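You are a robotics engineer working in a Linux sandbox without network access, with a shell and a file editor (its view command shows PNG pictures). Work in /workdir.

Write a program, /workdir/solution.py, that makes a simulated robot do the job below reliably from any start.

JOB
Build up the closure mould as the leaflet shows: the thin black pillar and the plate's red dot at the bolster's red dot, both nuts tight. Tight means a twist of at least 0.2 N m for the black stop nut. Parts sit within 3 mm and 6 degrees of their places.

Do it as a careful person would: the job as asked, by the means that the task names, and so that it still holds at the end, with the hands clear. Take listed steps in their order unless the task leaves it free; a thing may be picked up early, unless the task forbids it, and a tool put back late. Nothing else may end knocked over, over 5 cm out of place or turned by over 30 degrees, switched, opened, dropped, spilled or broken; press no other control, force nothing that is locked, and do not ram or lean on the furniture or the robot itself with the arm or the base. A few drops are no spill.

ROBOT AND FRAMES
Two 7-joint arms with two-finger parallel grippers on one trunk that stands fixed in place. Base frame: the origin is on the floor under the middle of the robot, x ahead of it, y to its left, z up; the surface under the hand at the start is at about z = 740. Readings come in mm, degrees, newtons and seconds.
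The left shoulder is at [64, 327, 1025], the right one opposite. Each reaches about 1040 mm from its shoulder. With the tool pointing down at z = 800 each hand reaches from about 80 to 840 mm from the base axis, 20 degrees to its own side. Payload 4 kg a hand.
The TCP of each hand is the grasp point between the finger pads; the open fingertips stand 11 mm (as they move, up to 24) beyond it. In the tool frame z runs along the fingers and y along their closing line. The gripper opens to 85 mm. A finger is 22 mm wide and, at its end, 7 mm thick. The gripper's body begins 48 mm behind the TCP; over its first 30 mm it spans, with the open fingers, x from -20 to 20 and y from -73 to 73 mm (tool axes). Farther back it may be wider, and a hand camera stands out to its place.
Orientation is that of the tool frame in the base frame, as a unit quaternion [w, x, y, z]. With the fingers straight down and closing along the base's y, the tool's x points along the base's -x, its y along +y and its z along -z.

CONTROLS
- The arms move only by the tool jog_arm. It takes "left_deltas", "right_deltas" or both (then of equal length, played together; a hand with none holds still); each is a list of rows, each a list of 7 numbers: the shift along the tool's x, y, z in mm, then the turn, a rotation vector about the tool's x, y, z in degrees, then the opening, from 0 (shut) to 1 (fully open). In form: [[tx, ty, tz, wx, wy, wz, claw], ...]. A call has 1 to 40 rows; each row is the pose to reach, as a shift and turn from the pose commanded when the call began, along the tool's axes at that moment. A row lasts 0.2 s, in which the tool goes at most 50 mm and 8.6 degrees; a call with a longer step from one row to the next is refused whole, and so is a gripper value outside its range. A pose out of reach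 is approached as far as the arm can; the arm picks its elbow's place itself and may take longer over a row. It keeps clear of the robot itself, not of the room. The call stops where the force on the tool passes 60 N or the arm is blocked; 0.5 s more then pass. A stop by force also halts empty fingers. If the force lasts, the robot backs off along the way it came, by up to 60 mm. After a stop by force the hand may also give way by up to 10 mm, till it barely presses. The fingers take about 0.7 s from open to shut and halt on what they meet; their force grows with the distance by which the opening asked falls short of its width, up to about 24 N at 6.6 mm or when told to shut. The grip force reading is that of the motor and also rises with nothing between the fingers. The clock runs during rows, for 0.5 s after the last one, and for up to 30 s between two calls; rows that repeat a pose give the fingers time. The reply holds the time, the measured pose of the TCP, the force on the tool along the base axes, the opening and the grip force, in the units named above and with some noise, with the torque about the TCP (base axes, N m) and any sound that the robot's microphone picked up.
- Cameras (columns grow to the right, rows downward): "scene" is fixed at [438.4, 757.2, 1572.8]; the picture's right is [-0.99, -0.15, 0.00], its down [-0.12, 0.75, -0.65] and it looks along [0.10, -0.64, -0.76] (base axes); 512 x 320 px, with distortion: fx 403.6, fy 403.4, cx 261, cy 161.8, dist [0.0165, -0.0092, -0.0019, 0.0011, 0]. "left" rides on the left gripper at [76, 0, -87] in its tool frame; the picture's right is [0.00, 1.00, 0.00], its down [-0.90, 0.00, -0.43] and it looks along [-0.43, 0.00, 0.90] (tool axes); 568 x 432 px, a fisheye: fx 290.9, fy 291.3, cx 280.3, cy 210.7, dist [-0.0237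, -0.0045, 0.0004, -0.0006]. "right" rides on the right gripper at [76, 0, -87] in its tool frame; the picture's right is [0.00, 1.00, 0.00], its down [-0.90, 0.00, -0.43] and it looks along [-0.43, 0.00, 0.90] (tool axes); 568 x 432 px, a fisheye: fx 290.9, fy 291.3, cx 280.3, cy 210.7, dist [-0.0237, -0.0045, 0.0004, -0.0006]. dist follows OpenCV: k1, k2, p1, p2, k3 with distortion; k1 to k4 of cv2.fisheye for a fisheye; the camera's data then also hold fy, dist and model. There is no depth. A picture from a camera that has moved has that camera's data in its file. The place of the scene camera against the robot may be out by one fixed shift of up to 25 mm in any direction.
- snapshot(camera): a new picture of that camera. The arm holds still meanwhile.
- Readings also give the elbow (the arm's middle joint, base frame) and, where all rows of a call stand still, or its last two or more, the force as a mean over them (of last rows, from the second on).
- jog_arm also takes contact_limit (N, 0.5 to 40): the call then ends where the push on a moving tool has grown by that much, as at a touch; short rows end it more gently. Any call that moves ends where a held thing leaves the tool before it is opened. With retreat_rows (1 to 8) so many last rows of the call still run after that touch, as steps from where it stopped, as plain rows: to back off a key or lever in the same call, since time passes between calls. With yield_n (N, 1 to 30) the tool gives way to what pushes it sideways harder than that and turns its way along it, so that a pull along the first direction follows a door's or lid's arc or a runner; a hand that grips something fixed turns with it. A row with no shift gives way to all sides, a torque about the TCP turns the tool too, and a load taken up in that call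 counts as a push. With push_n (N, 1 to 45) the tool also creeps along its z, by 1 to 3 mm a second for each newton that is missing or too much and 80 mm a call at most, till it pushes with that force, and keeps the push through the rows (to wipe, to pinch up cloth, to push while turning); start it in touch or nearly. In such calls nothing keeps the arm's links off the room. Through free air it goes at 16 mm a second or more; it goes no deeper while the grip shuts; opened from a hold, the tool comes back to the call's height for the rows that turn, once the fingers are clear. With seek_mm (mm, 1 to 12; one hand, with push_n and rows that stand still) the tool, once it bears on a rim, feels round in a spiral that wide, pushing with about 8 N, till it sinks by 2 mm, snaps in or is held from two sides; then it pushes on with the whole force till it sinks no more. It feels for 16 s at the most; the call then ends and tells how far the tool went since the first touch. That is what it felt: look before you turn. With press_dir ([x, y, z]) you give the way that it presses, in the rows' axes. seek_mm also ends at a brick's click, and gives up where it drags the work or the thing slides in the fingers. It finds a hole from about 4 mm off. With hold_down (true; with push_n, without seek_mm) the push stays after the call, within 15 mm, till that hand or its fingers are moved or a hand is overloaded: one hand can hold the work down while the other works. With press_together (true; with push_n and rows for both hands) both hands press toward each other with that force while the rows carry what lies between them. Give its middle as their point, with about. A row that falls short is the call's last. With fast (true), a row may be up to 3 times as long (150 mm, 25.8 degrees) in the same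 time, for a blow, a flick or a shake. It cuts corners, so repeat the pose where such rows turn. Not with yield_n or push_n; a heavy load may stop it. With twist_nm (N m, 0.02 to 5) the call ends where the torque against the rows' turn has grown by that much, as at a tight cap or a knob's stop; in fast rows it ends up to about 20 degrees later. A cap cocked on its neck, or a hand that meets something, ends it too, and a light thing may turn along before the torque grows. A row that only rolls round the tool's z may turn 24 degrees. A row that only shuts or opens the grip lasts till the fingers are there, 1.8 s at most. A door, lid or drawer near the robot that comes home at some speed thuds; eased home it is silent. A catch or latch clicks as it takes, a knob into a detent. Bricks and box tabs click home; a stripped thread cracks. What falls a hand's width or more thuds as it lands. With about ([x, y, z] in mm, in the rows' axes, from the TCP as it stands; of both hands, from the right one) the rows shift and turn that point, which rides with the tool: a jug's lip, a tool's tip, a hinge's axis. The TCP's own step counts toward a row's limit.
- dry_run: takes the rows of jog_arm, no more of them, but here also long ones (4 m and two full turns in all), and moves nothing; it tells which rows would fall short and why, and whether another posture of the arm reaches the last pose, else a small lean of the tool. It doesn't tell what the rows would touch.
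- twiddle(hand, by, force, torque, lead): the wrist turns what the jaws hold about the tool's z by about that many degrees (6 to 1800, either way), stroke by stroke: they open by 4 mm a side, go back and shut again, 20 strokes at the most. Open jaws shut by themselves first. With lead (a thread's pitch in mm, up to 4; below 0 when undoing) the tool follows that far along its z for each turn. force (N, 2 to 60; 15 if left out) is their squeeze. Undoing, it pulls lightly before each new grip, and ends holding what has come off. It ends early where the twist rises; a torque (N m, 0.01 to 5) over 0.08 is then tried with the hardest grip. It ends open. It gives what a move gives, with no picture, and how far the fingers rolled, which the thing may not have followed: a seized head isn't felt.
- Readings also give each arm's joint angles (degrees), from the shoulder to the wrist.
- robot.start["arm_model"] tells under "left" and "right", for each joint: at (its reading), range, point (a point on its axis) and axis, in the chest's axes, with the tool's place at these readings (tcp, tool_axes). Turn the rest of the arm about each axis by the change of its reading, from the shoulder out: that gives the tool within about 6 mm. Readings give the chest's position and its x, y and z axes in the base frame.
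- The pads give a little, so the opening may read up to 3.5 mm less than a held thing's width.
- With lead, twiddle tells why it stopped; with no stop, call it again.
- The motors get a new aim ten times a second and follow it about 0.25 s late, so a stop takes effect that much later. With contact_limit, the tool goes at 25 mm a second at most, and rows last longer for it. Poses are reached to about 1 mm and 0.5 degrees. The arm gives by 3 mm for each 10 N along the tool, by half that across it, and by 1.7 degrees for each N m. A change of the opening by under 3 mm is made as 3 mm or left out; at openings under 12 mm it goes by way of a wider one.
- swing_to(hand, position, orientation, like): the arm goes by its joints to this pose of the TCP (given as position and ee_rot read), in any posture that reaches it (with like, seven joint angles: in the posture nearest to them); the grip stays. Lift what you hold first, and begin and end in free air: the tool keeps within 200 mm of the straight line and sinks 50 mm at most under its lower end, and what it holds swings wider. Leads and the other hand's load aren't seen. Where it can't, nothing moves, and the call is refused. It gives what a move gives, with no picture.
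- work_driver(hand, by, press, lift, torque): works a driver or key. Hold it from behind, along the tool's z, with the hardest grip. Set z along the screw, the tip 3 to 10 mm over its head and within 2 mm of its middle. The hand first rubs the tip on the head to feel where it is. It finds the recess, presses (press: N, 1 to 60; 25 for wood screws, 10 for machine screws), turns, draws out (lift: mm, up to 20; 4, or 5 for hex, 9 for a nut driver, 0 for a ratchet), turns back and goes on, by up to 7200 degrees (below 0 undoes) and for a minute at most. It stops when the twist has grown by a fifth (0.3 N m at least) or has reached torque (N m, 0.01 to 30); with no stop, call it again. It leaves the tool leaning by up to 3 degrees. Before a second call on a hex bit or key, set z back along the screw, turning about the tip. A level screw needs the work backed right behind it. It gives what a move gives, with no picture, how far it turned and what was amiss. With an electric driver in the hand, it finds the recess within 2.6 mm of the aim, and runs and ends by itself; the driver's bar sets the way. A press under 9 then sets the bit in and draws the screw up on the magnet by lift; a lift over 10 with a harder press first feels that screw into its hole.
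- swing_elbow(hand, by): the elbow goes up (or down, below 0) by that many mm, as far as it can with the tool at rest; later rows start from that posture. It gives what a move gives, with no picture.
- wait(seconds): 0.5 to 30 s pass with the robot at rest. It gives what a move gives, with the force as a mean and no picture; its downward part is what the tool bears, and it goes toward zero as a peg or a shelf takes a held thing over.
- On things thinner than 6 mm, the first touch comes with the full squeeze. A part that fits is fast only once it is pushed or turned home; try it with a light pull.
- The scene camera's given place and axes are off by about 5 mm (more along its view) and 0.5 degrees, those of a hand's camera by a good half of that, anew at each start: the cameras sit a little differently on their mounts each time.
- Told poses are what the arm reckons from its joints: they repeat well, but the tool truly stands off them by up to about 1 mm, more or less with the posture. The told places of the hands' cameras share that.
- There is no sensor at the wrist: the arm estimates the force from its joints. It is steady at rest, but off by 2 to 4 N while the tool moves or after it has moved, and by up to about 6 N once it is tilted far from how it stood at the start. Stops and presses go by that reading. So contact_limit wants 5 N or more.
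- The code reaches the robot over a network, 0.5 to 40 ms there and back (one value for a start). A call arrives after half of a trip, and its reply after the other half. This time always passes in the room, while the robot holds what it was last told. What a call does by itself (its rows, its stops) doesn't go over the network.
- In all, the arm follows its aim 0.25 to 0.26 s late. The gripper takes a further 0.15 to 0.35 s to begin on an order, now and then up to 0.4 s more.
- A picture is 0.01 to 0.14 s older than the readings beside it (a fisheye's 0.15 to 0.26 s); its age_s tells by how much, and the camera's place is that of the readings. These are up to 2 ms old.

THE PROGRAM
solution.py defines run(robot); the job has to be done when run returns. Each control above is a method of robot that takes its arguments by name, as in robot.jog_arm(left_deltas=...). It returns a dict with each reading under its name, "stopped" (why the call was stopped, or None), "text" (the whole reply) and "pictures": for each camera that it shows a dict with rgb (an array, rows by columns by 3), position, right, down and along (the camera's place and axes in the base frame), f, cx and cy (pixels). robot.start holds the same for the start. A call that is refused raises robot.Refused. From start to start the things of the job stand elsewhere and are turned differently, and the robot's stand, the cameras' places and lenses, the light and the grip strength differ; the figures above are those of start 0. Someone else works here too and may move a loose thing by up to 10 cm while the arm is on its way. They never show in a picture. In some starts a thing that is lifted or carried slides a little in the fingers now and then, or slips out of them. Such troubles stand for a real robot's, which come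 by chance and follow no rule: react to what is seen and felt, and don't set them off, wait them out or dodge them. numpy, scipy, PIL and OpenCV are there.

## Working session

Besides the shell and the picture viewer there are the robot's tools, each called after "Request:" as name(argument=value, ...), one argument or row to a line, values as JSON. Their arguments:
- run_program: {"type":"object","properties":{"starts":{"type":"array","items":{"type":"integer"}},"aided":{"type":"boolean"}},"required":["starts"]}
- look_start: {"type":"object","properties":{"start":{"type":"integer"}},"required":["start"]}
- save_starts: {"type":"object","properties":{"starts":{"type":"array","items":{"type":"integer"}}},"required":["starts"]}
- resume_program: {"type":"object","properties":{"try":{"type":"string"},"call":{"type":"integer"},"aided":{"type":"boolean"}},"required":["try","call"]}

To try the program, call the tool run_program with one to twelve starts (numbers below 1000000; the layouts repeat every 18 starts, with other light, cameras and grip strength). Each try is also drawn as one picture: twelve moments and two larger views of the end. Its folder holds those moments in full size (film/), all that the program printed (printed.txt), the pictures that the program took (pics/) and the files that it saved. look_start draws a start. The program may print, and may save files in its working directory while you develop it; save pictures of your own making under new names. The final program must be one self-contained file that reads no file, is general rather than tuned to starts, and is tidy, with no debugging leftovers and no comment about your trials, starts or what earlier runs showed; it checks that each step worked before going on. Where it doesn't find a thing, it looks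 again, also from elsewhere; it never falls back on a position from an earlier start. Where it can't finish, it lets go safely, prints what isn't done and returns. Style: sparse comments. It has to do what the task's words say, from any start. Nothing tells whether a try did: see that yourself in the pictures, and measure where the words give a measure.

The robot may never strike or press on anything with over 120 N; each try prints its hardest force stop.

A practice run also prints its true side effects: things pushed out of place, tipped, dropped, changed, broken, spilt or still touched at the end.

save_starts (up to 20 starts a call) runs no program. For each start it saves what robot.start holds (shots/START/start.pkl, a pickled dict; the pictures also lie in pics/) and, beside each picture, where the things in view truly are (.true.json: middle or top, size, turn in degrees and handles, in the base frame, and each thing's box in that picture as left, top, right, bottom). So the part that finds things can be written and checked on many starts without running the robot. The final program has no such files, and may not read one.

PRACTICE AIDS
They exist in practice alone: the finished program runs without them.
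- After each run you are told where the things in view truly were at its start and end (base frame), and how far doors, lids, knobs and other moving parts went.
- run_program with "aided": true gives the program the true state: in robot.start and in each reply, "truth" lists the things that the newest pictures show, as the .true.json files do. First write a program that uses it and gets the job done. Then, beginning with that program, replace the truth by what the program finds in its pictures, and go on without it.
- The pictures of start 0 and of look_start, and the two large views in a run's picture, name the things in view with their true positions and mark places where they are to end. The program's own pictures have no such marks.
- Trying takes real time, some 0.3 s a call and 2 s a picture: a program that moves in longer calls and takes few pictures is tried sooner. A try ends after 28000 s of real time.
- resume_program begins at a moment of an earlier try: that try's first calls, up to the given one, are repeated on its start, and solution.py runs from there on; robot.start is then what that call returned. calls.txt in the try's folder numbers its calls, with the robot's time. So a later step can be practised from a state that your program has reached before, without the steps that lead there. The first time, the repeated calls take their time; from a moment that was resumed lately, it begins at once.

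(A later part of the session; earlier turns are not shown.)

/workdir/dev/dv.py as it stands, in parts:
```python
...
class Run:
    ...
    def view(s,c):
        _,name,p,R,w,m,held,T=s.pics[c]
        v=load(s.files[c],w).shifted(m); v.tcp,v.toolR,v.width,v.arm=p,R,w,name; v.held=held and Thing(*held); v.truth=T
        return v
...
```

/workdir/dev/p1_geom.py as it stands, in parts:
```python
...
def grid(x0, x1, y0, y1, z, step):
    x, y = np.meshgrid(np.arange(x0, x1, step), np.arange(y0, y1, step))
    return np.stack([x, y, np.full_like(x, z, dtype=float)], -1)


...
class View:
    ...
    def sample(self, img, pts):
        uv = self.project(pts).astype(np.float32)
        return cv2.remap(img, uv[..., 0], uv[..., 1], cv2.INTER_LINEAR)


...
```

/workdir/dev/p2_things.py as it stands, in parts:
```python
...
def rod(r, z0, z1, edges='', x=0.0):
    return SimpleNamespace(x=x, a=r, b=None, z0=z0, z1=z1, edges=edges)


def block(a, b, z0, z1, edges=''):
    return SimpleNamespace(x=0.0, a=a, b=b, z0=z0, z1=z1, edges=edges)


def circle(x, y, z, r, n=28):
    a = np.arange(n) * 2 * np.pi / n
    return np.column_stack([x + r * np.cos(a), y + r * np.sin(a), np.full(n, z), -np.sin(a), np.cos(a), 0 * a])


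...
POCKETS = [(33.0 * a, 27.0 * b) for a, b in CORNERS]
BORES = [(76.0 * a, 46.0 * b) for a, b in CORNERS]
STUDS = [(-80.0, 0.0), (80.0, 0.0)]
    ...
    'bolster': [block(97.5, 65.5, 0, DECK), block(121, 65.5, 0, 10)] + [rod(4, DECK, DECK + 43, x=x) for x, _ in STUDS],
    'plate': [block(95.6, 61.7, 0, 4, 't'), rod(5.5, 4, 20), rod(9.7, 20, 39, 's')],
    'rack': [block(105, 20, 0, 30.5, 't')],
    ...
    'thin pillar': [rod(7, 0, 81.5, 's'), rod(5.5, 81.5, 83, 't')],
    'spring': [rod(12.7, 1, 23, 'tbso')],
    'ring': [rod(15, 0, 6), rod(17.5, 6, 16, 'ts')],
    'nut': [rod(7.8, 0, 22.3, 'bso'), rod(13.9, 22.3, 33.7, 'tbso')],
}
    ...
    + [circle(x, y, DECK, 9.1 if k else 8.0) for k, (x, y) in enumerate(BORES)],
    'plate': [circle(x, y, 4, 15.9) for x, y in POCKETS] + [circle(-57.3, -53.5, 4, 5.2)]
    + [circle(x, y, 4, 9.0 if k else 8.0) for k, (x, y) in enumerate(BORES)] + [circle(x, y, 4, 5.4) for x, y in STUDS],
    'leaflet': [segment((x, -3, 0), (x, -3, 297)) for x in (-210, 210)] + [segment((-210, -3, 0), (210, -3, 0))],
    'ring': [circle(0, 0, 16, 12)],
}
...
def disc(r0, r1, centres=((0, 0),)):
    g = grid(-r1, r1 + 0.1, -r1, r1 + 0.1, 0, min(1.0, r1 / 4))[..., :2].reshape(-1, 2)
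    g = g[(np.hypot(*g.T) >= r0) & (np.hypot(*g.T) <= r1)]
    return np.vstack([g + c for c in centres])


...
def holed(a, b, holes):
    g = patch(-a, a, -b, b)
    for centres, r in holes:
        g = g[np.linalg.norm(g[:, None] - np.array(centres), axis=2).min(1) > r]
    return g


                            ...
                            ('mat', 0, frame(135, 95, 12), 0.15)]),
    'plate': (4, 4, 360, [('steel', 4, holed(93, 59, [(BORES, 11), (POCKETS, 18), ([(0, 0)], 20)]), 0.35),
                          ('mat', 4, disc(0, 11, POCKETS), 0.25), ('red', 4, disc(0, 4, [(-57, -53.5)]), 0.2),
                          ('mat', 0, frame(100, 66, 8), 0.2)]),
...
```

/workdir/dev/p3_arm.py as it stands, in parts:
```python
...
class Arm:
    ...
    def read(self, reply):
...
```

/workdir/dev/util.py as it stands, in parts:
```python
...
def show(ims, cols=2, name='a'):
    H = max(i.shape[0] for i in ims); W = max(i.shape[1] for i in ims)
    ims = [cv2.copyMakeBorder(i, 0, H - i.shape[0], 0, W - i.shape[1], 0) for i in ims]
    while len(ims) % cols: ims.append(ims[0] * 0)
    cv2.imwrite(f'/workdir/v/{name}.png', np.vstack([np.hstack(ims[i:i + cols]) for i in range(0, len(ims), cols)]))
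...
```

View /workdir/v/a.png

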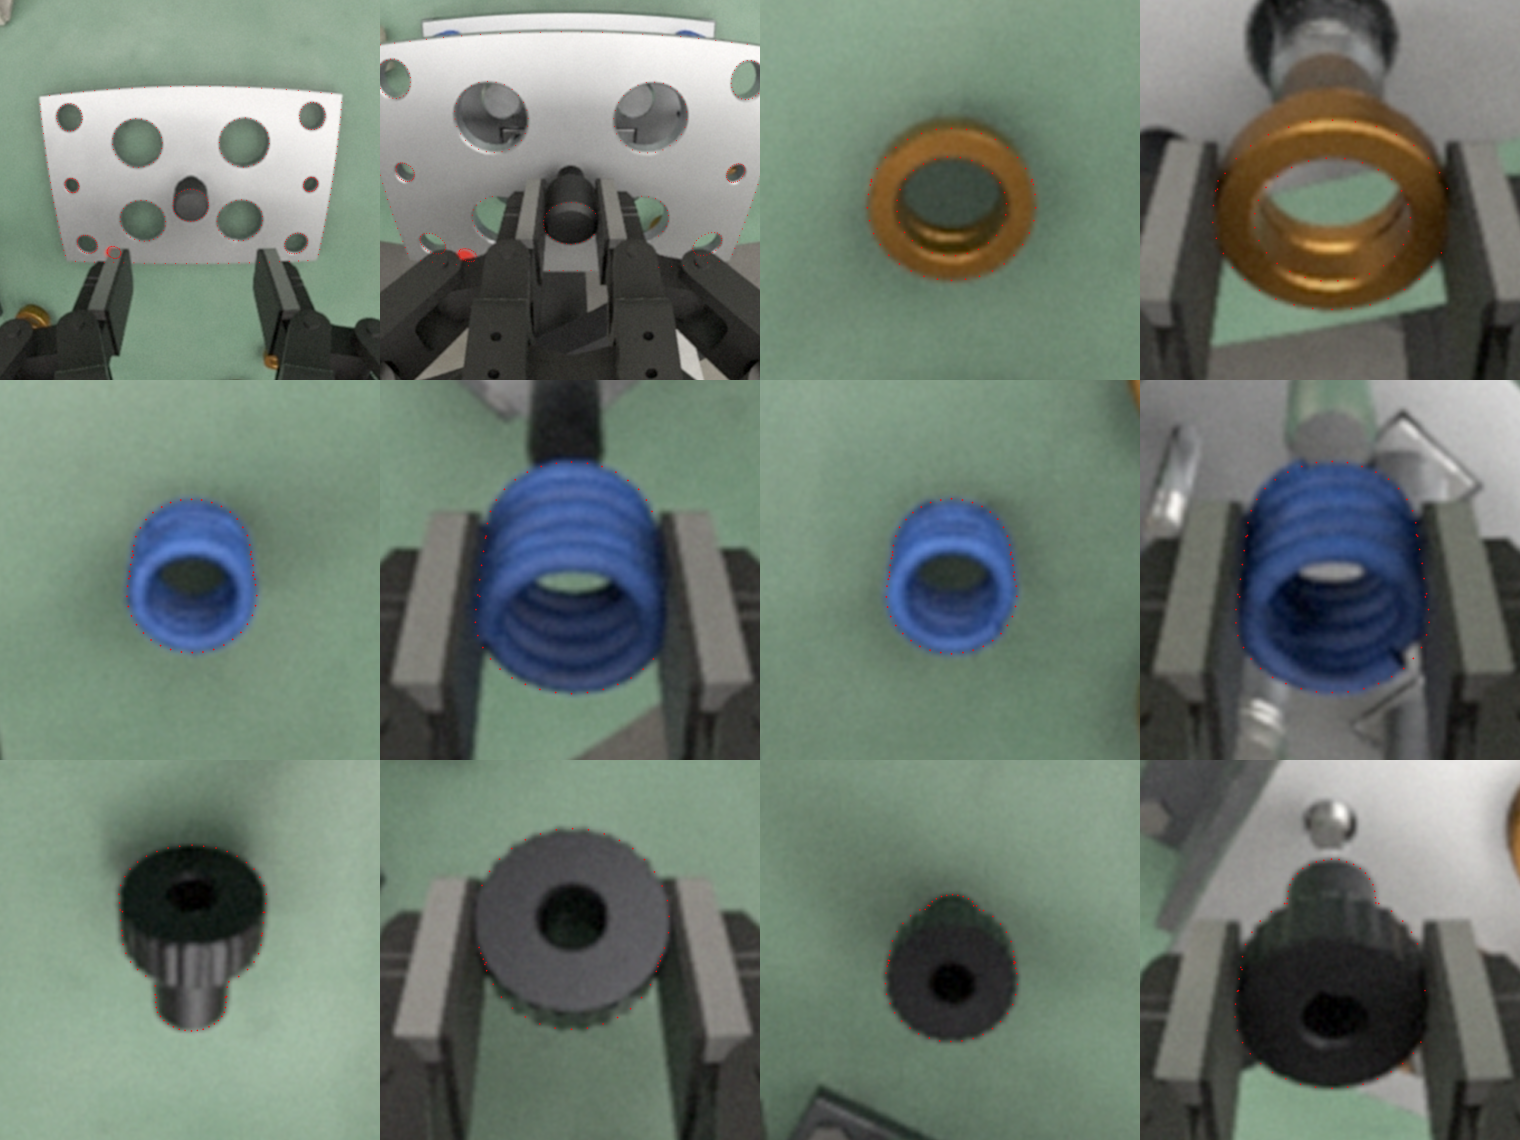

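```bash
cd /workdir/dev; python - <<'E'
s=open('p2_things.py').read()
s=s.replace("[block(95.6, 61.7, 0, 4, 't'), rod(5.5, 4, 20), rod(9.7, 20, 39, 's')]","[block(96, 61.5, 0, 10, 't'), rod(5.5, 10, 25), rod(9.8, 25, 43, 't')]")
s=s.replace("[rod(12.7, 1, 23, 'tbso')]","[rod(12.6, 2, 23.2, 'tbso')]")
s=s.replace("[rod(15, 0, 6), rod(17.5, 6, 16, 'ts')]","[rod(15, 0, 8), rod(17.5, 8, 16, 'ts')]")
s=s.replace("[rod(7.8, 0, 22.3, 'bso'), rod(13.9, 22.3, 33.7, 'tbso')]","[rod(7.7, 0, 22, 'bso'), rod(13.8, 22, 33.7, 'tbso')]")
s=s.replace("""[circle(x, y, 4, 15.9) for x, y in POCKETS] + [circle(-57.3, -53.5, 4, 5.2)]
    + [circle(x, y, 4, 9.0 if k else 8.0) for k, (x, y) in enumerate(BORES)] + [circle(x, y, 4, 5.4) for x, y in STUDS],""","""[circle(x, y, 10, 15.7) for x, y in POCKETS] + [circle(-56.3, -52.5, 10, 5.2)]
    + [circle(x, y, 10, 8.8 if k else 7.8) for k, (x, y) in enumerate(BORES)] + [circle(x, y, 10, 5.2) for x, y in STUDS],""")
s=s.replace("circle(0, 0, 16, 12)]","circle(0, 0, 16, 11.4)]")
s=s.replace("[('steel', 4, holed(93","[('steel', 10, holed(93").replace("('mat', 4, disc(0, 11, POCKETS), 0.25), ('red', 4, disc(0, 4, [(-57, -53.5)]), 0.2)","('mat', 10, disc(0, 11, POCKETS), 0.25), ('red', 10, disc(0, 4, [(-56, -52.5)]), 0.2)")
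open('p2_things.py','w').write(s)
E
cat > t14.py <<'E'
from dv import *
ims=[]
for name,P,c0 in (('008_start5',(678,-38,753),88),('008_start2',(699,131,748),100)):
    r=Run(name); cs=[c for c in r.pics if c>=c0]
    vs=[r.view(c) for c in cs]
    vs=[v for v in vs if v.sample(v.open,np.array([[P]],float))[0,0]>.5]
    vs=sorted(vs,key=lambda v:np.linalg.norm(v.p-P))
    for v in [vs[0],vs[2],vs[5],vs[8]]:
        g=grid(P[0]-80,P[0]+80,P[1]-80,P[1]+80,P[2],.42)[::-1]
        ims.append(v.sample(v.rgb,g)[...,::-1].astype(np.uint8))
    for v in [vs[0],vs[2],vs[5],vs[8]]:
        ims.append((255*np.dstack([v.sample(v.maps[k],g) for k in('steel','mat','dark')])).astype(np.uint8))
show([cv2.resize(i,(300,300),interpolation=cv2.INTER_AREA) for i in ims],4)
E
python t14.py
```

```text
(no output)
```

View /workdir/v/a.png

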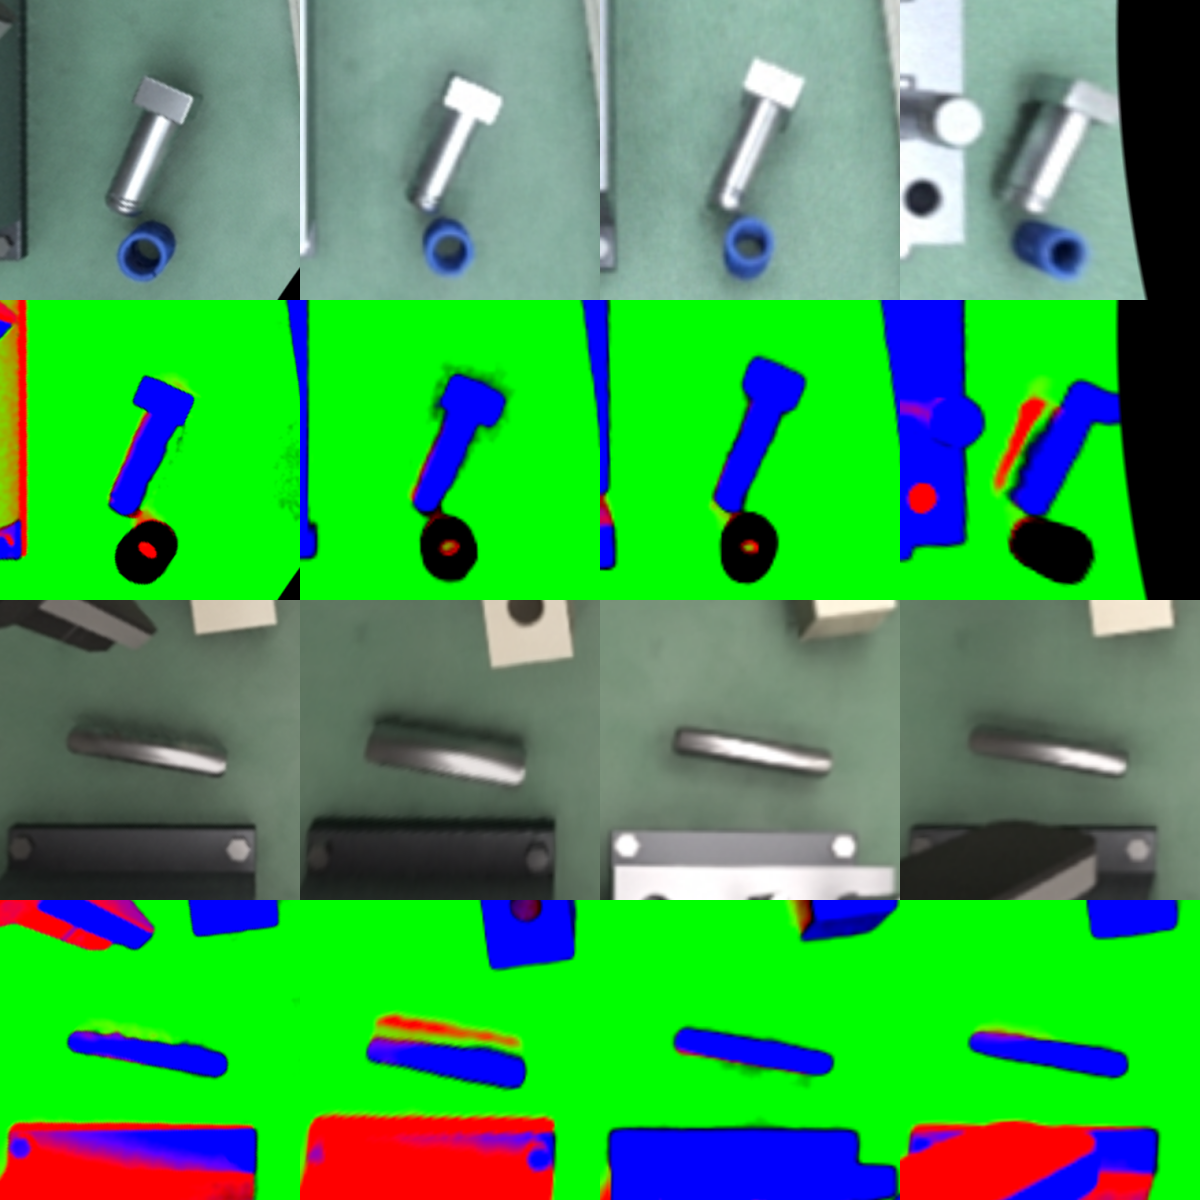

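```bash
cd /workdir/dev; wc -l *.py; cat p1_geom.py
```

```text
  101 base.py
   11 build.py
   48 dv.py
   47 ef.py
   24 ex1.py
   67 ex2.py
   31 ex3.py
   51 log.py
   25 m1.py
   19 m2.py
   36 m3.py
   46 m4.py
  157 p1_geom.py
  341 p2_things.py
  166 p3_arm.py
  520 p4_job.py
   14 t1.py
   13 t10.py
   11 t11.py
   17 t12.py
   25 t13.py
   13 t14.py
   36 t2.py
   24 t3.py
   15 t4.py
   24 t5.py
    8 t6.py
   21 t7.py
   13 t8.py
    8 t9.py
   37 tune.py
   29 util.py
   20 vw.py
 2018 total
"""Builds up the closure mould: cores, pillars, springs, plate, rings, stop nuts."""
import collections
import copy
import functools
import itertools
from types import SimpleNamespace

import cv2
import numpy as np
from scipy import ndimage
from scipy.spatial.transform import Rotation

TABLE = 740.0
UP = np.array([0.0, 0.0, 1.0])
FLIP = np.diag([1.0, -1.0, -1.0])
CAMERA_AT = np.array([76.0, 0.0, -87.0])


# ---------------------------------------------------------------- geometry

def turn(vec):
    return Rotation.from_rotvec(vec, degrees=True).as_matrix()


def turn_of(R):
    return Rotation.from_matrix(R).as_rotvec(degrees=True)


def rz(deg):
    c, s = np.cos(np.radians(deg)), np.sin(np.radians(deg))
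    return np.array([[c, -s, 0], [s, c, 0], [0, 0, 1.0]])


def wrap(deg, period=360.0):
    return (deg + period / 2) % period - period / 2


def heading(v):
    return float(np.degrees(np.arctan2(v[1], v[0])))


def unit(v):
    return v / (np.linalg.norm(v, axis=-1, keepdims=True) + 1e-12)


def apart(a, b):
    return float(np.hypot(a[0] - b[0], a[1] - b[1]))


def at(p, z):
    return np.array([p[0], p[1], z], float)


def align(a, b):
    """The least turn that takes direction a to direction b."""
    axis = np.cross(a, b)
    return turn(unit(axis) * np.degrees(np.arctan2(np.linalg.norm(axis), np.dot(a, b))))


def tool(az, lean=0.0):
    """Tool pointing down, its camera toward az and its fingers leaning that way."""
    return rz(az) @ turn([0, -lean, 0]) @ FLIP


def split(R):
    """Tool axes as an azimuth and the tilt that is left over."""
    az = heading(align(R[:, 2], -UP) @ R[:, 0])
    return az, turn_of(rz(-az) @ R @ FLIP)


def grid(x0, x1, y0, y1, z, step):
    x, y = np.meshgrid(np.arange(x0, x1, step), np.arange(y0, y1, step))
    return np.stack([x, y, np.full_like(x, z, dtype=float)], -1)


# ---------------------------------------------------------------- pictures

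def ramp(v, a, b):
    return np.clip((v - a) / (b - a), 0, 1).astype(np.float32)


class View:
    """One picture with its camera, and colour maps relative to the bench's mat."""

    def __init__(self, pic):
        self.rgb = np.asarray(pic['rgb'], np.float32)
        self.p = np.array(pic['position'], float)
        u, _, vt = np.linalg.svd(np.array([pic['right'], pic['down'], pic['along']], float).T)
        self.R = u @ vt
        self.f = np.array([pic['f'], pic.get('fy', pic['f'])], float)
        self.c = np.array([pic['cx'], pic['cy']], float)
        self.dist = np.array(pic.get('dist', np.zeros(5)), float)
        self.fisheye = pic.get('model') == 'fisheye'
        self.lens = np.zeros(self.rgb.shape[:2], np.float32)
        self.lens[3:-3, 3:-3] = 1
        if self.fisheye:
            rows, cols = np.indices(self.lens.shape)
            self.lens[np.hypot(cols - self.c[0], rows - self.c[1]) > 0.98 * self.f[0]] = 0
        self.open = self.lens.copy()
        self.maps = self.classify()

    def classify(self):
        log = np.log(cv2.GaussianBlur(self.rgb, (0, 0), 0.8) + 8)
        r, b, light = log[..., 0] - log[..., 1], log[..., 2] - log[..., 1], log.mean(2)
        mat = (r < -0.12) & (b < -0.04) & (r < b) & (b > 1.2 * r) & (light > 4.0)
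        if mat.sum() < 500:
            mat = light > 4.0
        r, b, light = (m - np.median(m[mat]) for m in (r, b, light))
        lit = ramp(light, -0.85, -0.55)
        return {'mat': ramp(np.hypot(r, b), 0.14, 0.07) * lit,
                'steel': ramp(r, 0.08, 0.16) * ramp(r, 0.4, 0.3) * ramp(b, -0.02, 0.04) * ramp(b, 0.45, 0.35) * lit,
                'blue': ramp(b - r, 0.25, 0.45) * ramp(b, 0.25, 0.4),
                'gold': ramp(r - b, 0.25, 0.45) * ramp(b, 0.0, -0.1),
                'red': ramp(r, 0.35, 0.6) * ramp(b, -0.05, 0.05),
                'dark': ramp(light, -0.4, -0.8) * ramp(b - r, 0.35, 0.2) * ramp(r - b, 0.35, 0.2)}

    def cover(self, balls):
        """Marks the pixels that these balls hide."""
        far = np.linalg.norm(balls[:, :3] - self.p, axis=1)
        ahead = (balls[:, :3] - self.p) @ self.R[:, 2] > 0.25 * far
        ahead &= far > 2 * balls[:, 3]
        for uv, size in zip(self.project(balls[ahead, :3]), balls[ahead, 3] / far[ahead]):
            cv2.circle(self.open, (int(uv[0]), int(uv[1])), int(1.2 * size * self.f[0] + 9), 0, -1)

    def shifted(self, mount):
        view = copy.copy(self)
        view.p, view.R = self.p + self.R @ mount[:3], self.R @ turn(mount[3:6])
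        return view

    def project(self, pts):
        q = (np.asarray(pts, float) - self.p) @ self.R
        k = self.dist
        if self.fisheye:
            r = np.hypot(q[..., 0], q[..., 1]) + 1e-9
            t = np.arctan2(r, q[..., 2])
            t2 = np.minimum(t * t, 2.0)
            s = t * (1 + t2 * (k[0] + t2 * (k[1] + t2 * (k[2] + t2 * k[3])))) / r
            return q[..., :2] * s[..., None] * self.f + self.c
        xy = q[..., :2] / np.maximum(q[..., 2:], 1.0)
        r2 = np.minimum((xy * xy).sum(-1, keepdims=True), 1.5)
        return xy * (1 + r2 * (k[0] + r2 * k[1])) * self.f + self.c

    def sample(self, img, pts):
        uv = self.project(pts).astype(np.float32)
        return cv2.remap(img, uv[..., 0], uv[..., 1], cv2.INTER_LINEAR)


def find_bench(views):
    """The way the bench faces, and its extent (near, far, right, left) in axes turned that way."""
    pts = grid(-200, 1400, -1400, 1400, TABLE, 8)
    mat = np.max([v.sample(v.maps['mat'], pts) for v in views], 0) > 0.6
    labels, count = ndimage.label(ndimage.binary_opening(mat, iterations=3))
    sizes = np.bincount(labels.ravel())[1:]
    xy = pts[np.isin(labels, 1 + np.flatnonzero(sizes > 0.15 * sizes.max()))][:, :2]
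    facing = float(max(range(-80, 81), key=lambda a: np.percentile(xy @ rz(a)[:2, 0], 0.3)))
    low, high = np.percentile(xy @ rz(facing)[:2, :2], [0.3, 99.7], axis=0)
    return facing, np.array([low[0], high[0], low[1], high[1]])
```

```bash
cd /workdir/dev; cat p2_things.py
```

```text
# ---------------------------------------------------------------- the things

def rod(r, z0, z1, edges='', x=0.0):
    return SimpleNamespace(x=x, a=r, b=None, z0=z0, z1=z1, edges=edges)


def block(a, b, z0, z1, edges=''):
    return SimpleNamespace(x=0.0, a=a, b=b, z0=z0, z1=z1, edges=edges)


def circle(x, y, z, r, n=28):
    a = np.arange(n) * 2 * np.pi / n
    return np.column_stack([x + r * np.cos(a), y + r * np.sin(a), np.full(n, z), -np.sin(a), np.cos(a), 0 * a])


def segment(p, q, gap=2.5):
    p, q = np.array(p, float), np.array(q, float)
    n = int(np.clip(np.linalg.norm(q - p) / gap, 1, 24))
    s = (np.arange(n)[:, None] + 1) / (n + 1)
    return np.hstack([p + s * (q - p), np.tile(unit(q - p), (n, 1))])


def oblong(x, y, z, a, b):
    c = [(x + a, y + b, z), (x - a, y + b, z), (x - a, y - b, z), (x + a, y - b, z)]
    return np.vstack([segment(c[i - 1], c[i]) for i in range(4)])


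CORNERS = [(-1, -1), (-1, 1), (1, 1), (1, -1)]
POCKETS = [(33.0 * a, 27.0 * b) for a, b in CORNERS]
BORES = [(76.0 * a, 46.0 * b) for a, b in CORNERS]
STUDS = [(-80.0, 0.0), (80.0, 0.0)]
SLOTS = [-78.0, -26.0, 26.0, 78.0]
DECK = 52.0

# Each thing stands on z = 0. Edges to fit: top, bottom, sides; 'o' keeps the outline only.
SOLIDS = {
    'bolster': [block(97.5, 65.5, 0, DECK), block(121, 65.5, 0, 10)] + [rod(4, DECK, DECK + 43, x=x) for x, _ in STUDS],
    'plate': [block(96, 61.5, 0, 10, 't'), rod(5.5, 10, 25), rod(9.8, 25, 43, 't')],
    'rack': [block(105, 20, 0, 30.5, 't')],
    'leaflet': [block(212, 3, 0, 300)],
    'finger': [block(11, 7, 0, 60)],
    'core': [block(13.75, 13.75, 0, 15.5, 'ts'), rod(11, 15.5, 68, 's'), rod(8.95, 68, 72, 't')],
    'pillar': [rod(8, 0, 81.5, 's'), rod(6.4, 81.5, 83, 't')],
    'thin pillar': [rod(7, 0, 81.5, 's'), rod(5.5, 81.5, 83, 't')],
    'spring': [rod(12.6, 2, 23.2, 'tbso')],
    'ring': [rod(15, 0, 8), rod(17.5, 8, 16, 'ts')],
    'nut': [rod(7.7, 0, 22, 'bso'), rod(13.8, 22, 33.7, 'tbso')],
}
MARKS = {
    'bolster': [oblong(x, y, DECK, 15.5, 15.5) for x, y in POCKETS] + [circle(-55.2, -56.2, DECK, 5.3)]
    + [circle(x, y, DECK, 9.1 if k else 8.0) for k, (x, y) in enumerate(BORES)],
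    'plate': [circle(x, y, 10, 15.7) for x, y in POCKETS] + [circle(-56.3, -52.5, 10, 5.2)]
    + [circle(x, y, 10, 8.8 if k else 7.8) for k, (x, y) in enumerate(BORES)] + [circle(x, y, 10, 5.2) for x, y in STUDS],
    'leaflet': [segment((x, -3, 0), (x, -3, 297)) for x in (-210, 210)] + [segment((-210, -3, 0), (210, -3, 0))],
    'ring': [circle(0, 0, 16, 11.4)],
}


class Thing:
    def __init__(self, kind, p, R=None):
        self.kind, self.p, self.R = kind, np.array(p, float), np.eye(3) if R is None else R
        self.solids = SOLIDS[kind]
        self.height = max(s.z1 for s in self.solids)
        self.size = max(np.linalg.norm([abs(s.x) + s.a, s.b or 0, self.height / 2]) for s in self.solids)

    @property
    def yaw(self):
        return heading(self.R[:, 0])

    @property
    def upright(self):
        return self.R[2, 2] > 0.95

    @property
    def middle(self):
        return self.place([0, 0, self.height / 2])

    def place(self, local):
        return self.p + np.asarray(local, float) @ self.R.T

    def moved(self, p, R):
        other = copy.copy(self)
        other.p, other.R = np.array(p, float), R
        return other

    def out_of(self, p, R):
        """This thing, given in the frame (p, R), in the base frame."""
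        return self.moved(p + R @ self.p, R @ self.R)

    def into(self, p, R):
        return self.moved((self.p - p) @ R, R.T @ self.R)

    def distance(self, pts):
        q = (pts - self.p) @ self.R
        best = np.inf
        for s in self.solids:
            x, y = q[..., 0] - s.x, q[..., 1]
            d = [np.hypot(x, y) - s.a] if s.b is None else [abs(x) - s.a, abs(y) - s.b]
            d = np.array(d + [abs(q[..., 2] - (s.z0 + s.z1) / 2) - (s.z1 - s.z0) / 2])
            best = np.minimum(best, np.sqrt((np.maximum(d, 0) ** 2).sum(0)) + np.minimum(d.max(0), 0))
        return best

    def hulls(self, margin=0.0):
        """Points round each solid."""
        return [self.place(np.vstack([circle(s.x, 0, z, s.a + margin, 10) if s.b is None
                                      else oblong(0, 0, z, s.a + margin, s.b + margin)[::2]
                                      for z in (s.z0, s.z1 + margin)])[:, :3]) for s in self.solids]

    def edges(self, eye, others=()):
        """Points and tangents of the edges that can be seen from eye."""
        e = (eye - self.p) @ self.R
        found = list(MARKS.get(self.kind, []))
        for s in self.solids:
            for z in [z for z, key in ((s.z1, 't'), (s.z0, 'b')) if key in s.edges]:
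                found.append(circle(s.x, 0, z, s.a, 36) if s.b is None else oblong(0, 0, z, s.a, s.b))
            if 's' in s.edges and s.b is not None:
                found += [segment((a * s.a, b * s.b, s.z0), (a * s.a, b * s.b, s.z1), 4) for a, b in CORNERS]
            elif 's' in s.edges and np.hypot(e[0], e[1]) > 1.5 * s.a:
                for sign in (-1, 1):
                    rim = rz(heading(e) + sign * np.degrees(np.arccos(s.a / np.hypot(e[0], e[1]))))[:, 0] * s.a
                    found.append(segment(at(rim, s.z0), at(rim, s.z1), 3.5))
        found = np.vstack(found)
        pts, tangents = self.place(found[:, :3]), found[:, 3:] @ self.R.T
        back = unit(eye - pts)
        across = np.cross(back, tangents)
        keep = np.linalg.norm(across, axis=1) > 0.25
        ray = pts[:, None] + np.arange(1.5, 95, 1.5)[:, None] * back[:, None]
        keep &= self.distance(ray).min(1) > -0.3
        for other in others:
            if other.distance(ray[:, ::8]).min() < 10:
                keep &= other.distance(ray).min(1) > 0.7
        if 'o' in self.solids[0].edges:
            line = pts[:, None] + np.arange(-40, 40, 1.0)[:, None] * back[:, None]
            aside = 0.6 * unit(across)[:, None]
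            keep &= np.maximum(self.distance(line + aside).min(1), self.distance(line - aside).min(1)) > 0
        return pts[keep], tangents[keep]


class Mould(Thing):
    """The bolster with the parts built onto it, which are kept in its own frame."""

    def __init__(self, bolster):
        super().__init__('bolster', bolster.p, bolster.R)
        self.built = []

    def pieces(self):
        return [Thing('bolster', self.p, self.R)] + [t.out_of(self.p, self.R) for t in self.built]

    def edges(self, eye, others=()):
        pieces = self.pieces()
        found = [t.edges(eye, [*others, *(o for o in pieces if o is not t)]) for t in pieces]
        return np.vstack([f[0] for f in found]), np.vstack([f[1] for f in found])


# ---------------------------------------------------------------- finding things

def disc(r0, r1, centres=((0, 0),)):
    g = grid(-r1, r1 + 0.1, -r1, r1 + 0.1, 0, min(1.0, r1 / 4))[..., :2].reshape(-1, 2)
    g = g[(np.hypot(*g.T) >= r0) & (np.hypot(*g.T) <= r1)]
    return np.vstack([g + c for c in centres])


def patch(x0, x1, y0, y1):
    return grid(x0, x1 + 0.1, y0, y1 + 0.1, 0, 1.0 if x1 - x0 < 80 else 2.0)[..., :2].reshape(-1, 2)


def frame(a, b, width):
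    g = patch(-a - width, a + width, -b - width, b + width)
    return g[(abs(g[:, 0]) > a) | (abs(g[:, 1]) > b)]


def holed(a, b, holes):
    g = patch(-a, a, -b, b)
    for centres, r in holes:
        g = g[np.linalg.norm(g[:, None] - np.array(centres), axis=2).min(1) > r]
    return g


def pose_on_table(kind, x, y, yaw, lying=False):
    if kind == 'leaflet':
        return Thing(kind, [x, y, TABLE], rz(yaw) @ turn([-30, 0, 0]))
    if not lying:
        return Thing(kind, [x, y, TABLE], rz(yaw))
    thing = Thing(kind, [0, 0, 0], rz(yaw) @ turn([0, 90, 0]))
    return thing.moved([x, y, TABLE + max(s.a for s in thing.solids)] - thing.middle, thing.R)


# Looks from above: grid step, yaw step, yaw period and layers of (colour, height, points, weight).
LOOKS = {
    'bolster': (4, 4, 360, [('steel', DECK, holed(94, 62, [(BORES, 11), (POCKETS, 21)]), 0.4),
                            ('dark', DECK, disc(0, 6, BORES), 0.25), ('red', DECK, disc(0, 4, [(-55, -56)]), 0.2),
                            ('mat', 0, frame(135, 95, 12), 0.15)]),
    'plate': (4, 4, 360, [('steel', 10, holed(93, 59, [(BORES, 11), (POCKETS, 18), ([(0, 0)], 20)]), 0.35),
                          ('mat', 10, disc(0, 11, POCKETS), 0.25), ('red', 10, disc(0, 4, [(-56, -52.5)]), 0.2),
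                          ('mat', 0, frame(100, 66, 8), 0.2)]),
    'rack': (3, 3, 180, [('steel', 30, holed(103, 18, [([(x, 0) for x in SLOTS], 11)]), 0.6),
                         ('steel', 30, frame(107, 22, 6), -0.6), ('mat', 0, frame(115, 32, 8), 0.4)]),
    'leaflet': (6, 3, 360, [('steel', 15, patch(-206, 206, 2, 14), 0.4), ('steel', 50, patch(-206, 206, 20, 40), 0.2),
                            ('mat', 0, patch(-210, 210, -16, -4), 0.3),
                            ('mat', 15, np.vstack([patch(216, 230, 0, 16), patch(-230, -216, 0, 16)]), 0.1)]),
    'core': (2, 15, 90, [('steel', 72, disc(0, 9), 0.65), ('steel', 72, disc(13, 17), -0.45),
                           ('steel', 14, holed(13, 13, [([(0, 0)], 12)]), 0.35), ('steel', 14, frame(16, 16, 4), -0.25)]),
    'spring': (1.5, 360, 360, [('blue', 22, disc(9.5, 12.5), 0.6), ('blue', 12, disc(9.5, 12.5), 0.4),
                               ('blue', 12, disc(19, 23), -0.6)]),
    'ring': (1.5, 360, 360, [('gold', 16, disc(12.5, 17), 1.0), ('gold', 12, disc(21, 25), -0.6)]),
    'nut': (1.5, 360, 360, [('dark', 30, disc(6, 13), 0.7), ('dark', 10, disc(0, 7), 0.3),
                            ('dark', 30, disc(16, 20), -0.8)]),
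    'lying nut': (2, 12, 360, [('dark', 14, patch(6, 16, -13, 13), 0.5), ('dark', 14, patch(-16, 4, -7, 7), 0.5),
                                ('dark', 14, np.vstack([patch(-17, 2, 10, 15), patch(-17, 2, -15, -10)]), -0.5),
                                ('dark', 14, frame(20, 17, 4), -0.5)]),
}


def search(views, look, area, facing=0.0, known=(), count=1, least=0.5):
    """The best places for a look within area (in axes turned by facing), with known things blanked out."""
    step, yaw_step, period, layers = LOOKS[look]
    masks = []
    for view in views:
        masks.append(view.open.copy())
        for hull in (h for thing in known for h in thing.hulls(2.0)):
            if ((hull - view.p) @ view.R[:, 2]).max() > 0:
                cv2.fillConvexPoly(masks[-1], cv2.convexHull(view.project(hull).astype(np.int32)), 0)
    size = int(max(np.hypot(*pts.T).max() for _, _, pts, _ in layers) / step) + 2
    x0, x1, y0, y1 = np.array(area) + np.array([-1, 1, -1, 1]) * size * step
    fields = []
    for colour, z, _, _ in layers:
        pts = grid(x0, x1, y0, y1, TABLE + z, step) @ rz(facing).T
        total = weight = 0
        for view, mask in zip(views, masks):
            w = view.sample(mask, pts) * unit(view.p - pts)[..., 2].astype(np.float32) ** 4
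            total, weight = total + w * view.sample(view.maps[colour], pts), weight + w
        seen = np.minimum(weight / 0.05, 1)
        fields.append((total / (weight + 1e-6) * seen, seen))
    best = np.full(fields[0][0].shape, -1.0)
    best_yaw = np.zeros(best.shape)
    for yaw in np.arange(0, period, yaw_step):
        score = 0
        for (_, _, pts, gain), (value, seen) in zip(layers, fields):
            cells = np.rint(pts @ rz(yaw)[:2, :2].T / step).astype(int) + size
            kernel = np.zeros((2 * size + 1, 2 * size + 1), np.float32)
            np.add.at(kernel, (cells[:, 1], cells[:, 0]), 1 / len(pts))
            score = score + gain * cv2.filter2D(value, -1, kernel) / np.maximum(cv2.filter2D(seen, -1, kernel), 0.7)
        best_yaw[score > best] = yaw
        best = np.maximum(best, score)
    best, best_yaw = best[size:-size, size:-size], best_yaw[size:-size, size:-size]
    xy = grid(x0, x1, y0, y1, 0, step)[size:-size, size:-size] @ rz(facing).T
    found = []
    while len(found) < count and best.max() > least:
        k = np.unravel_index(best.argmax(), best.shape)
        thing = pose_on_table(look.replace('lying ', ''), *xy[k][:2], best_yaw[k] + facing, look.startswith('lying'))
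        thing.score = float(best[k])
        found.append(thing)
        best[np.linalg.norm(xy - xy[k], axis=2) < 24] = -1
    return found


def edge_profiles(view, uv, normals, span):
    """Edge strength along the normals, every half pixel."""
    t = np.arange(-span - 2, span + 2.1, 0.5)
    tangents = normals[:, ::-1] * [1, -1]
    line = uv[:, None] + t[:, None] * normals[:, None]
    colour = 0
    for k in (-1.5, 0, 1.5):
        q = (line + k * tangents[:, None]).astype(np.float32)
        colour = colour + cv2.remap(view.rgb, q[..., 0], q[..., 1], cv2.INTER_LINEAR) / 3
    slope = ndimage.gaussian_filter1d(colour, 1.3, axis=1, order=1)[:, 4:-4] * 2
    grey = slope.mean(2, keepdims=True)
    return np.sqrt(grey[..., 0] ** 2 + 4 * ((slope - grey) ** 2).mean(2))


def fit(thing, views, slack, pivot=None, others=(), masked=True, mount_slack=None):
    """Fits the thing's edges to the pictures.

    slack is the doubt about its pose: three shifts and three turns, about pivot = (point, axes).
    With mount_slack the camera's place on the hand is fitted too.
    Returns the fitted thing, with the share of its edges that were found, and the mount's correction.
    """
    origin, axes = pivot or (thing.middle, np.eye(3))
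    sigma = np.r_[slack, np.zeros(6) if mount_slack is None else mount_slack]
    free = np.flatnonzero(sigma)
    rng = np.random.default_rng(0)

    def posed(u):
        x = np.zeros(12)
        x[free] = u * sigma[free]
        S = turn(axes @ x[3:6])
        return thing.moved(origin + axes @ x[:3] + S @ (thing.p - origin), S @ thing.R), x[6:]

    u, share = np.zeros(len(free)), 0.0
    for span, scatter in ((22, 1.0), (8, 0.25), (4, 0), (2.5, 0), (2, 0)):
        now, mount = posed(u)
        nudged = [posed(u + 0.01 * d) for d in np.eye(len(u))]
        rates, profiles = [], []
        for view in views:
            cam = view.shifted(mount)
            pts, tangents = now.edges(cam.p, others)
            if len(pts) == 0:
                continue
            keep = cam.sample(view.open if masked else view.lens, pts[None])[0] > 0.5
            pts, tangents = pts[keep], tangents[keep]
            if len(pts) == 0:
                continue
            uv = cam.project(pts)
            normals = unit(cam.project(pts + 0.1 * tangents) - uv)[:, ::-1] * [1, -1]
            local = (pts - now.p) @ now.R
            rates.append(np.stack([((view.shifted(m).project(t.place(local)) - uv) * normals).sum(1) * 100
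                                   for t, m in nudged], 1))
            profiles.append(edge_profiles(view, uv, normals, span))
        if sum(map(len, rates)) < 15:
            share = 0.0
            break
        rates, profiles = np.vstack(rates), np.vstack(profiles)
        each = np.arange(len(rates))
        if scatter:
            worth = ndimage.gaussian_filter1d(profiles / (profiles + 8), 2.5 * scatter + 0.5, axis=1)
            worth = np.pad(worth - np.median(worth, axis=1, keepdims=True), ((0, 0), (1, 1)))
            tries = np.zeros((1, len(u)))
            for size, n in ((1.0, 250), (0.4, 50), (0.15, 25), (0.06, 15)):
                tries = np.vstack([tries] + [c + size * scatter * rng.standard_normal((n * (12 // len(tries)), len(u)))
                                             for c in tries])
                cells = np.clip(np.rint(2 * (tries @ rates.T + span)).astype(int) + 1, 0, worth.shape[1] - 1)
                merit = worth[each, cells].mean(1) - 0.004 * ((u + tries) ** 2).sum(1)
                tries = tries[np.argsort(-merit)[:12]]
            u = u + tries[0]
            continue
        offsets = np.arange(-span, span + 0.1, 0.5)
        k = np.clip((profiles * np.exp(-0.5 * (offsets / span) ** 2)).argmax(1), 1, len(offsets) - 2)
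        a, b, c = profiles[each, k - 1], profiles[each, k], profiles[each, k + 1]
        gap = offsets[k] + 0.5 * np.clip(0.5 * (a - c) / np.minimum(a - 2 * b + c, -1e-6), -1, 1)
        trust = ramp(b, 1.5, 6) * (b >= np.maximum(a, c))
        d = np.zeros(len(u))
        for _ in range(6):
            w = trust / (1 + ((gap - rates @ d) / 0.6) ** 2)
            d = np.linalg.solve(rates.T @ (rates * w[:, None]) + np.eye(len(u)), rates.T @ (w * gap) - u)
        u = u + d
        share = float(np.mean((abs(gap - rates @ d) < 1.0) & (trust > 0.4)))
    result, mount = posed(u)
    result.share = share
    return result, mount
```

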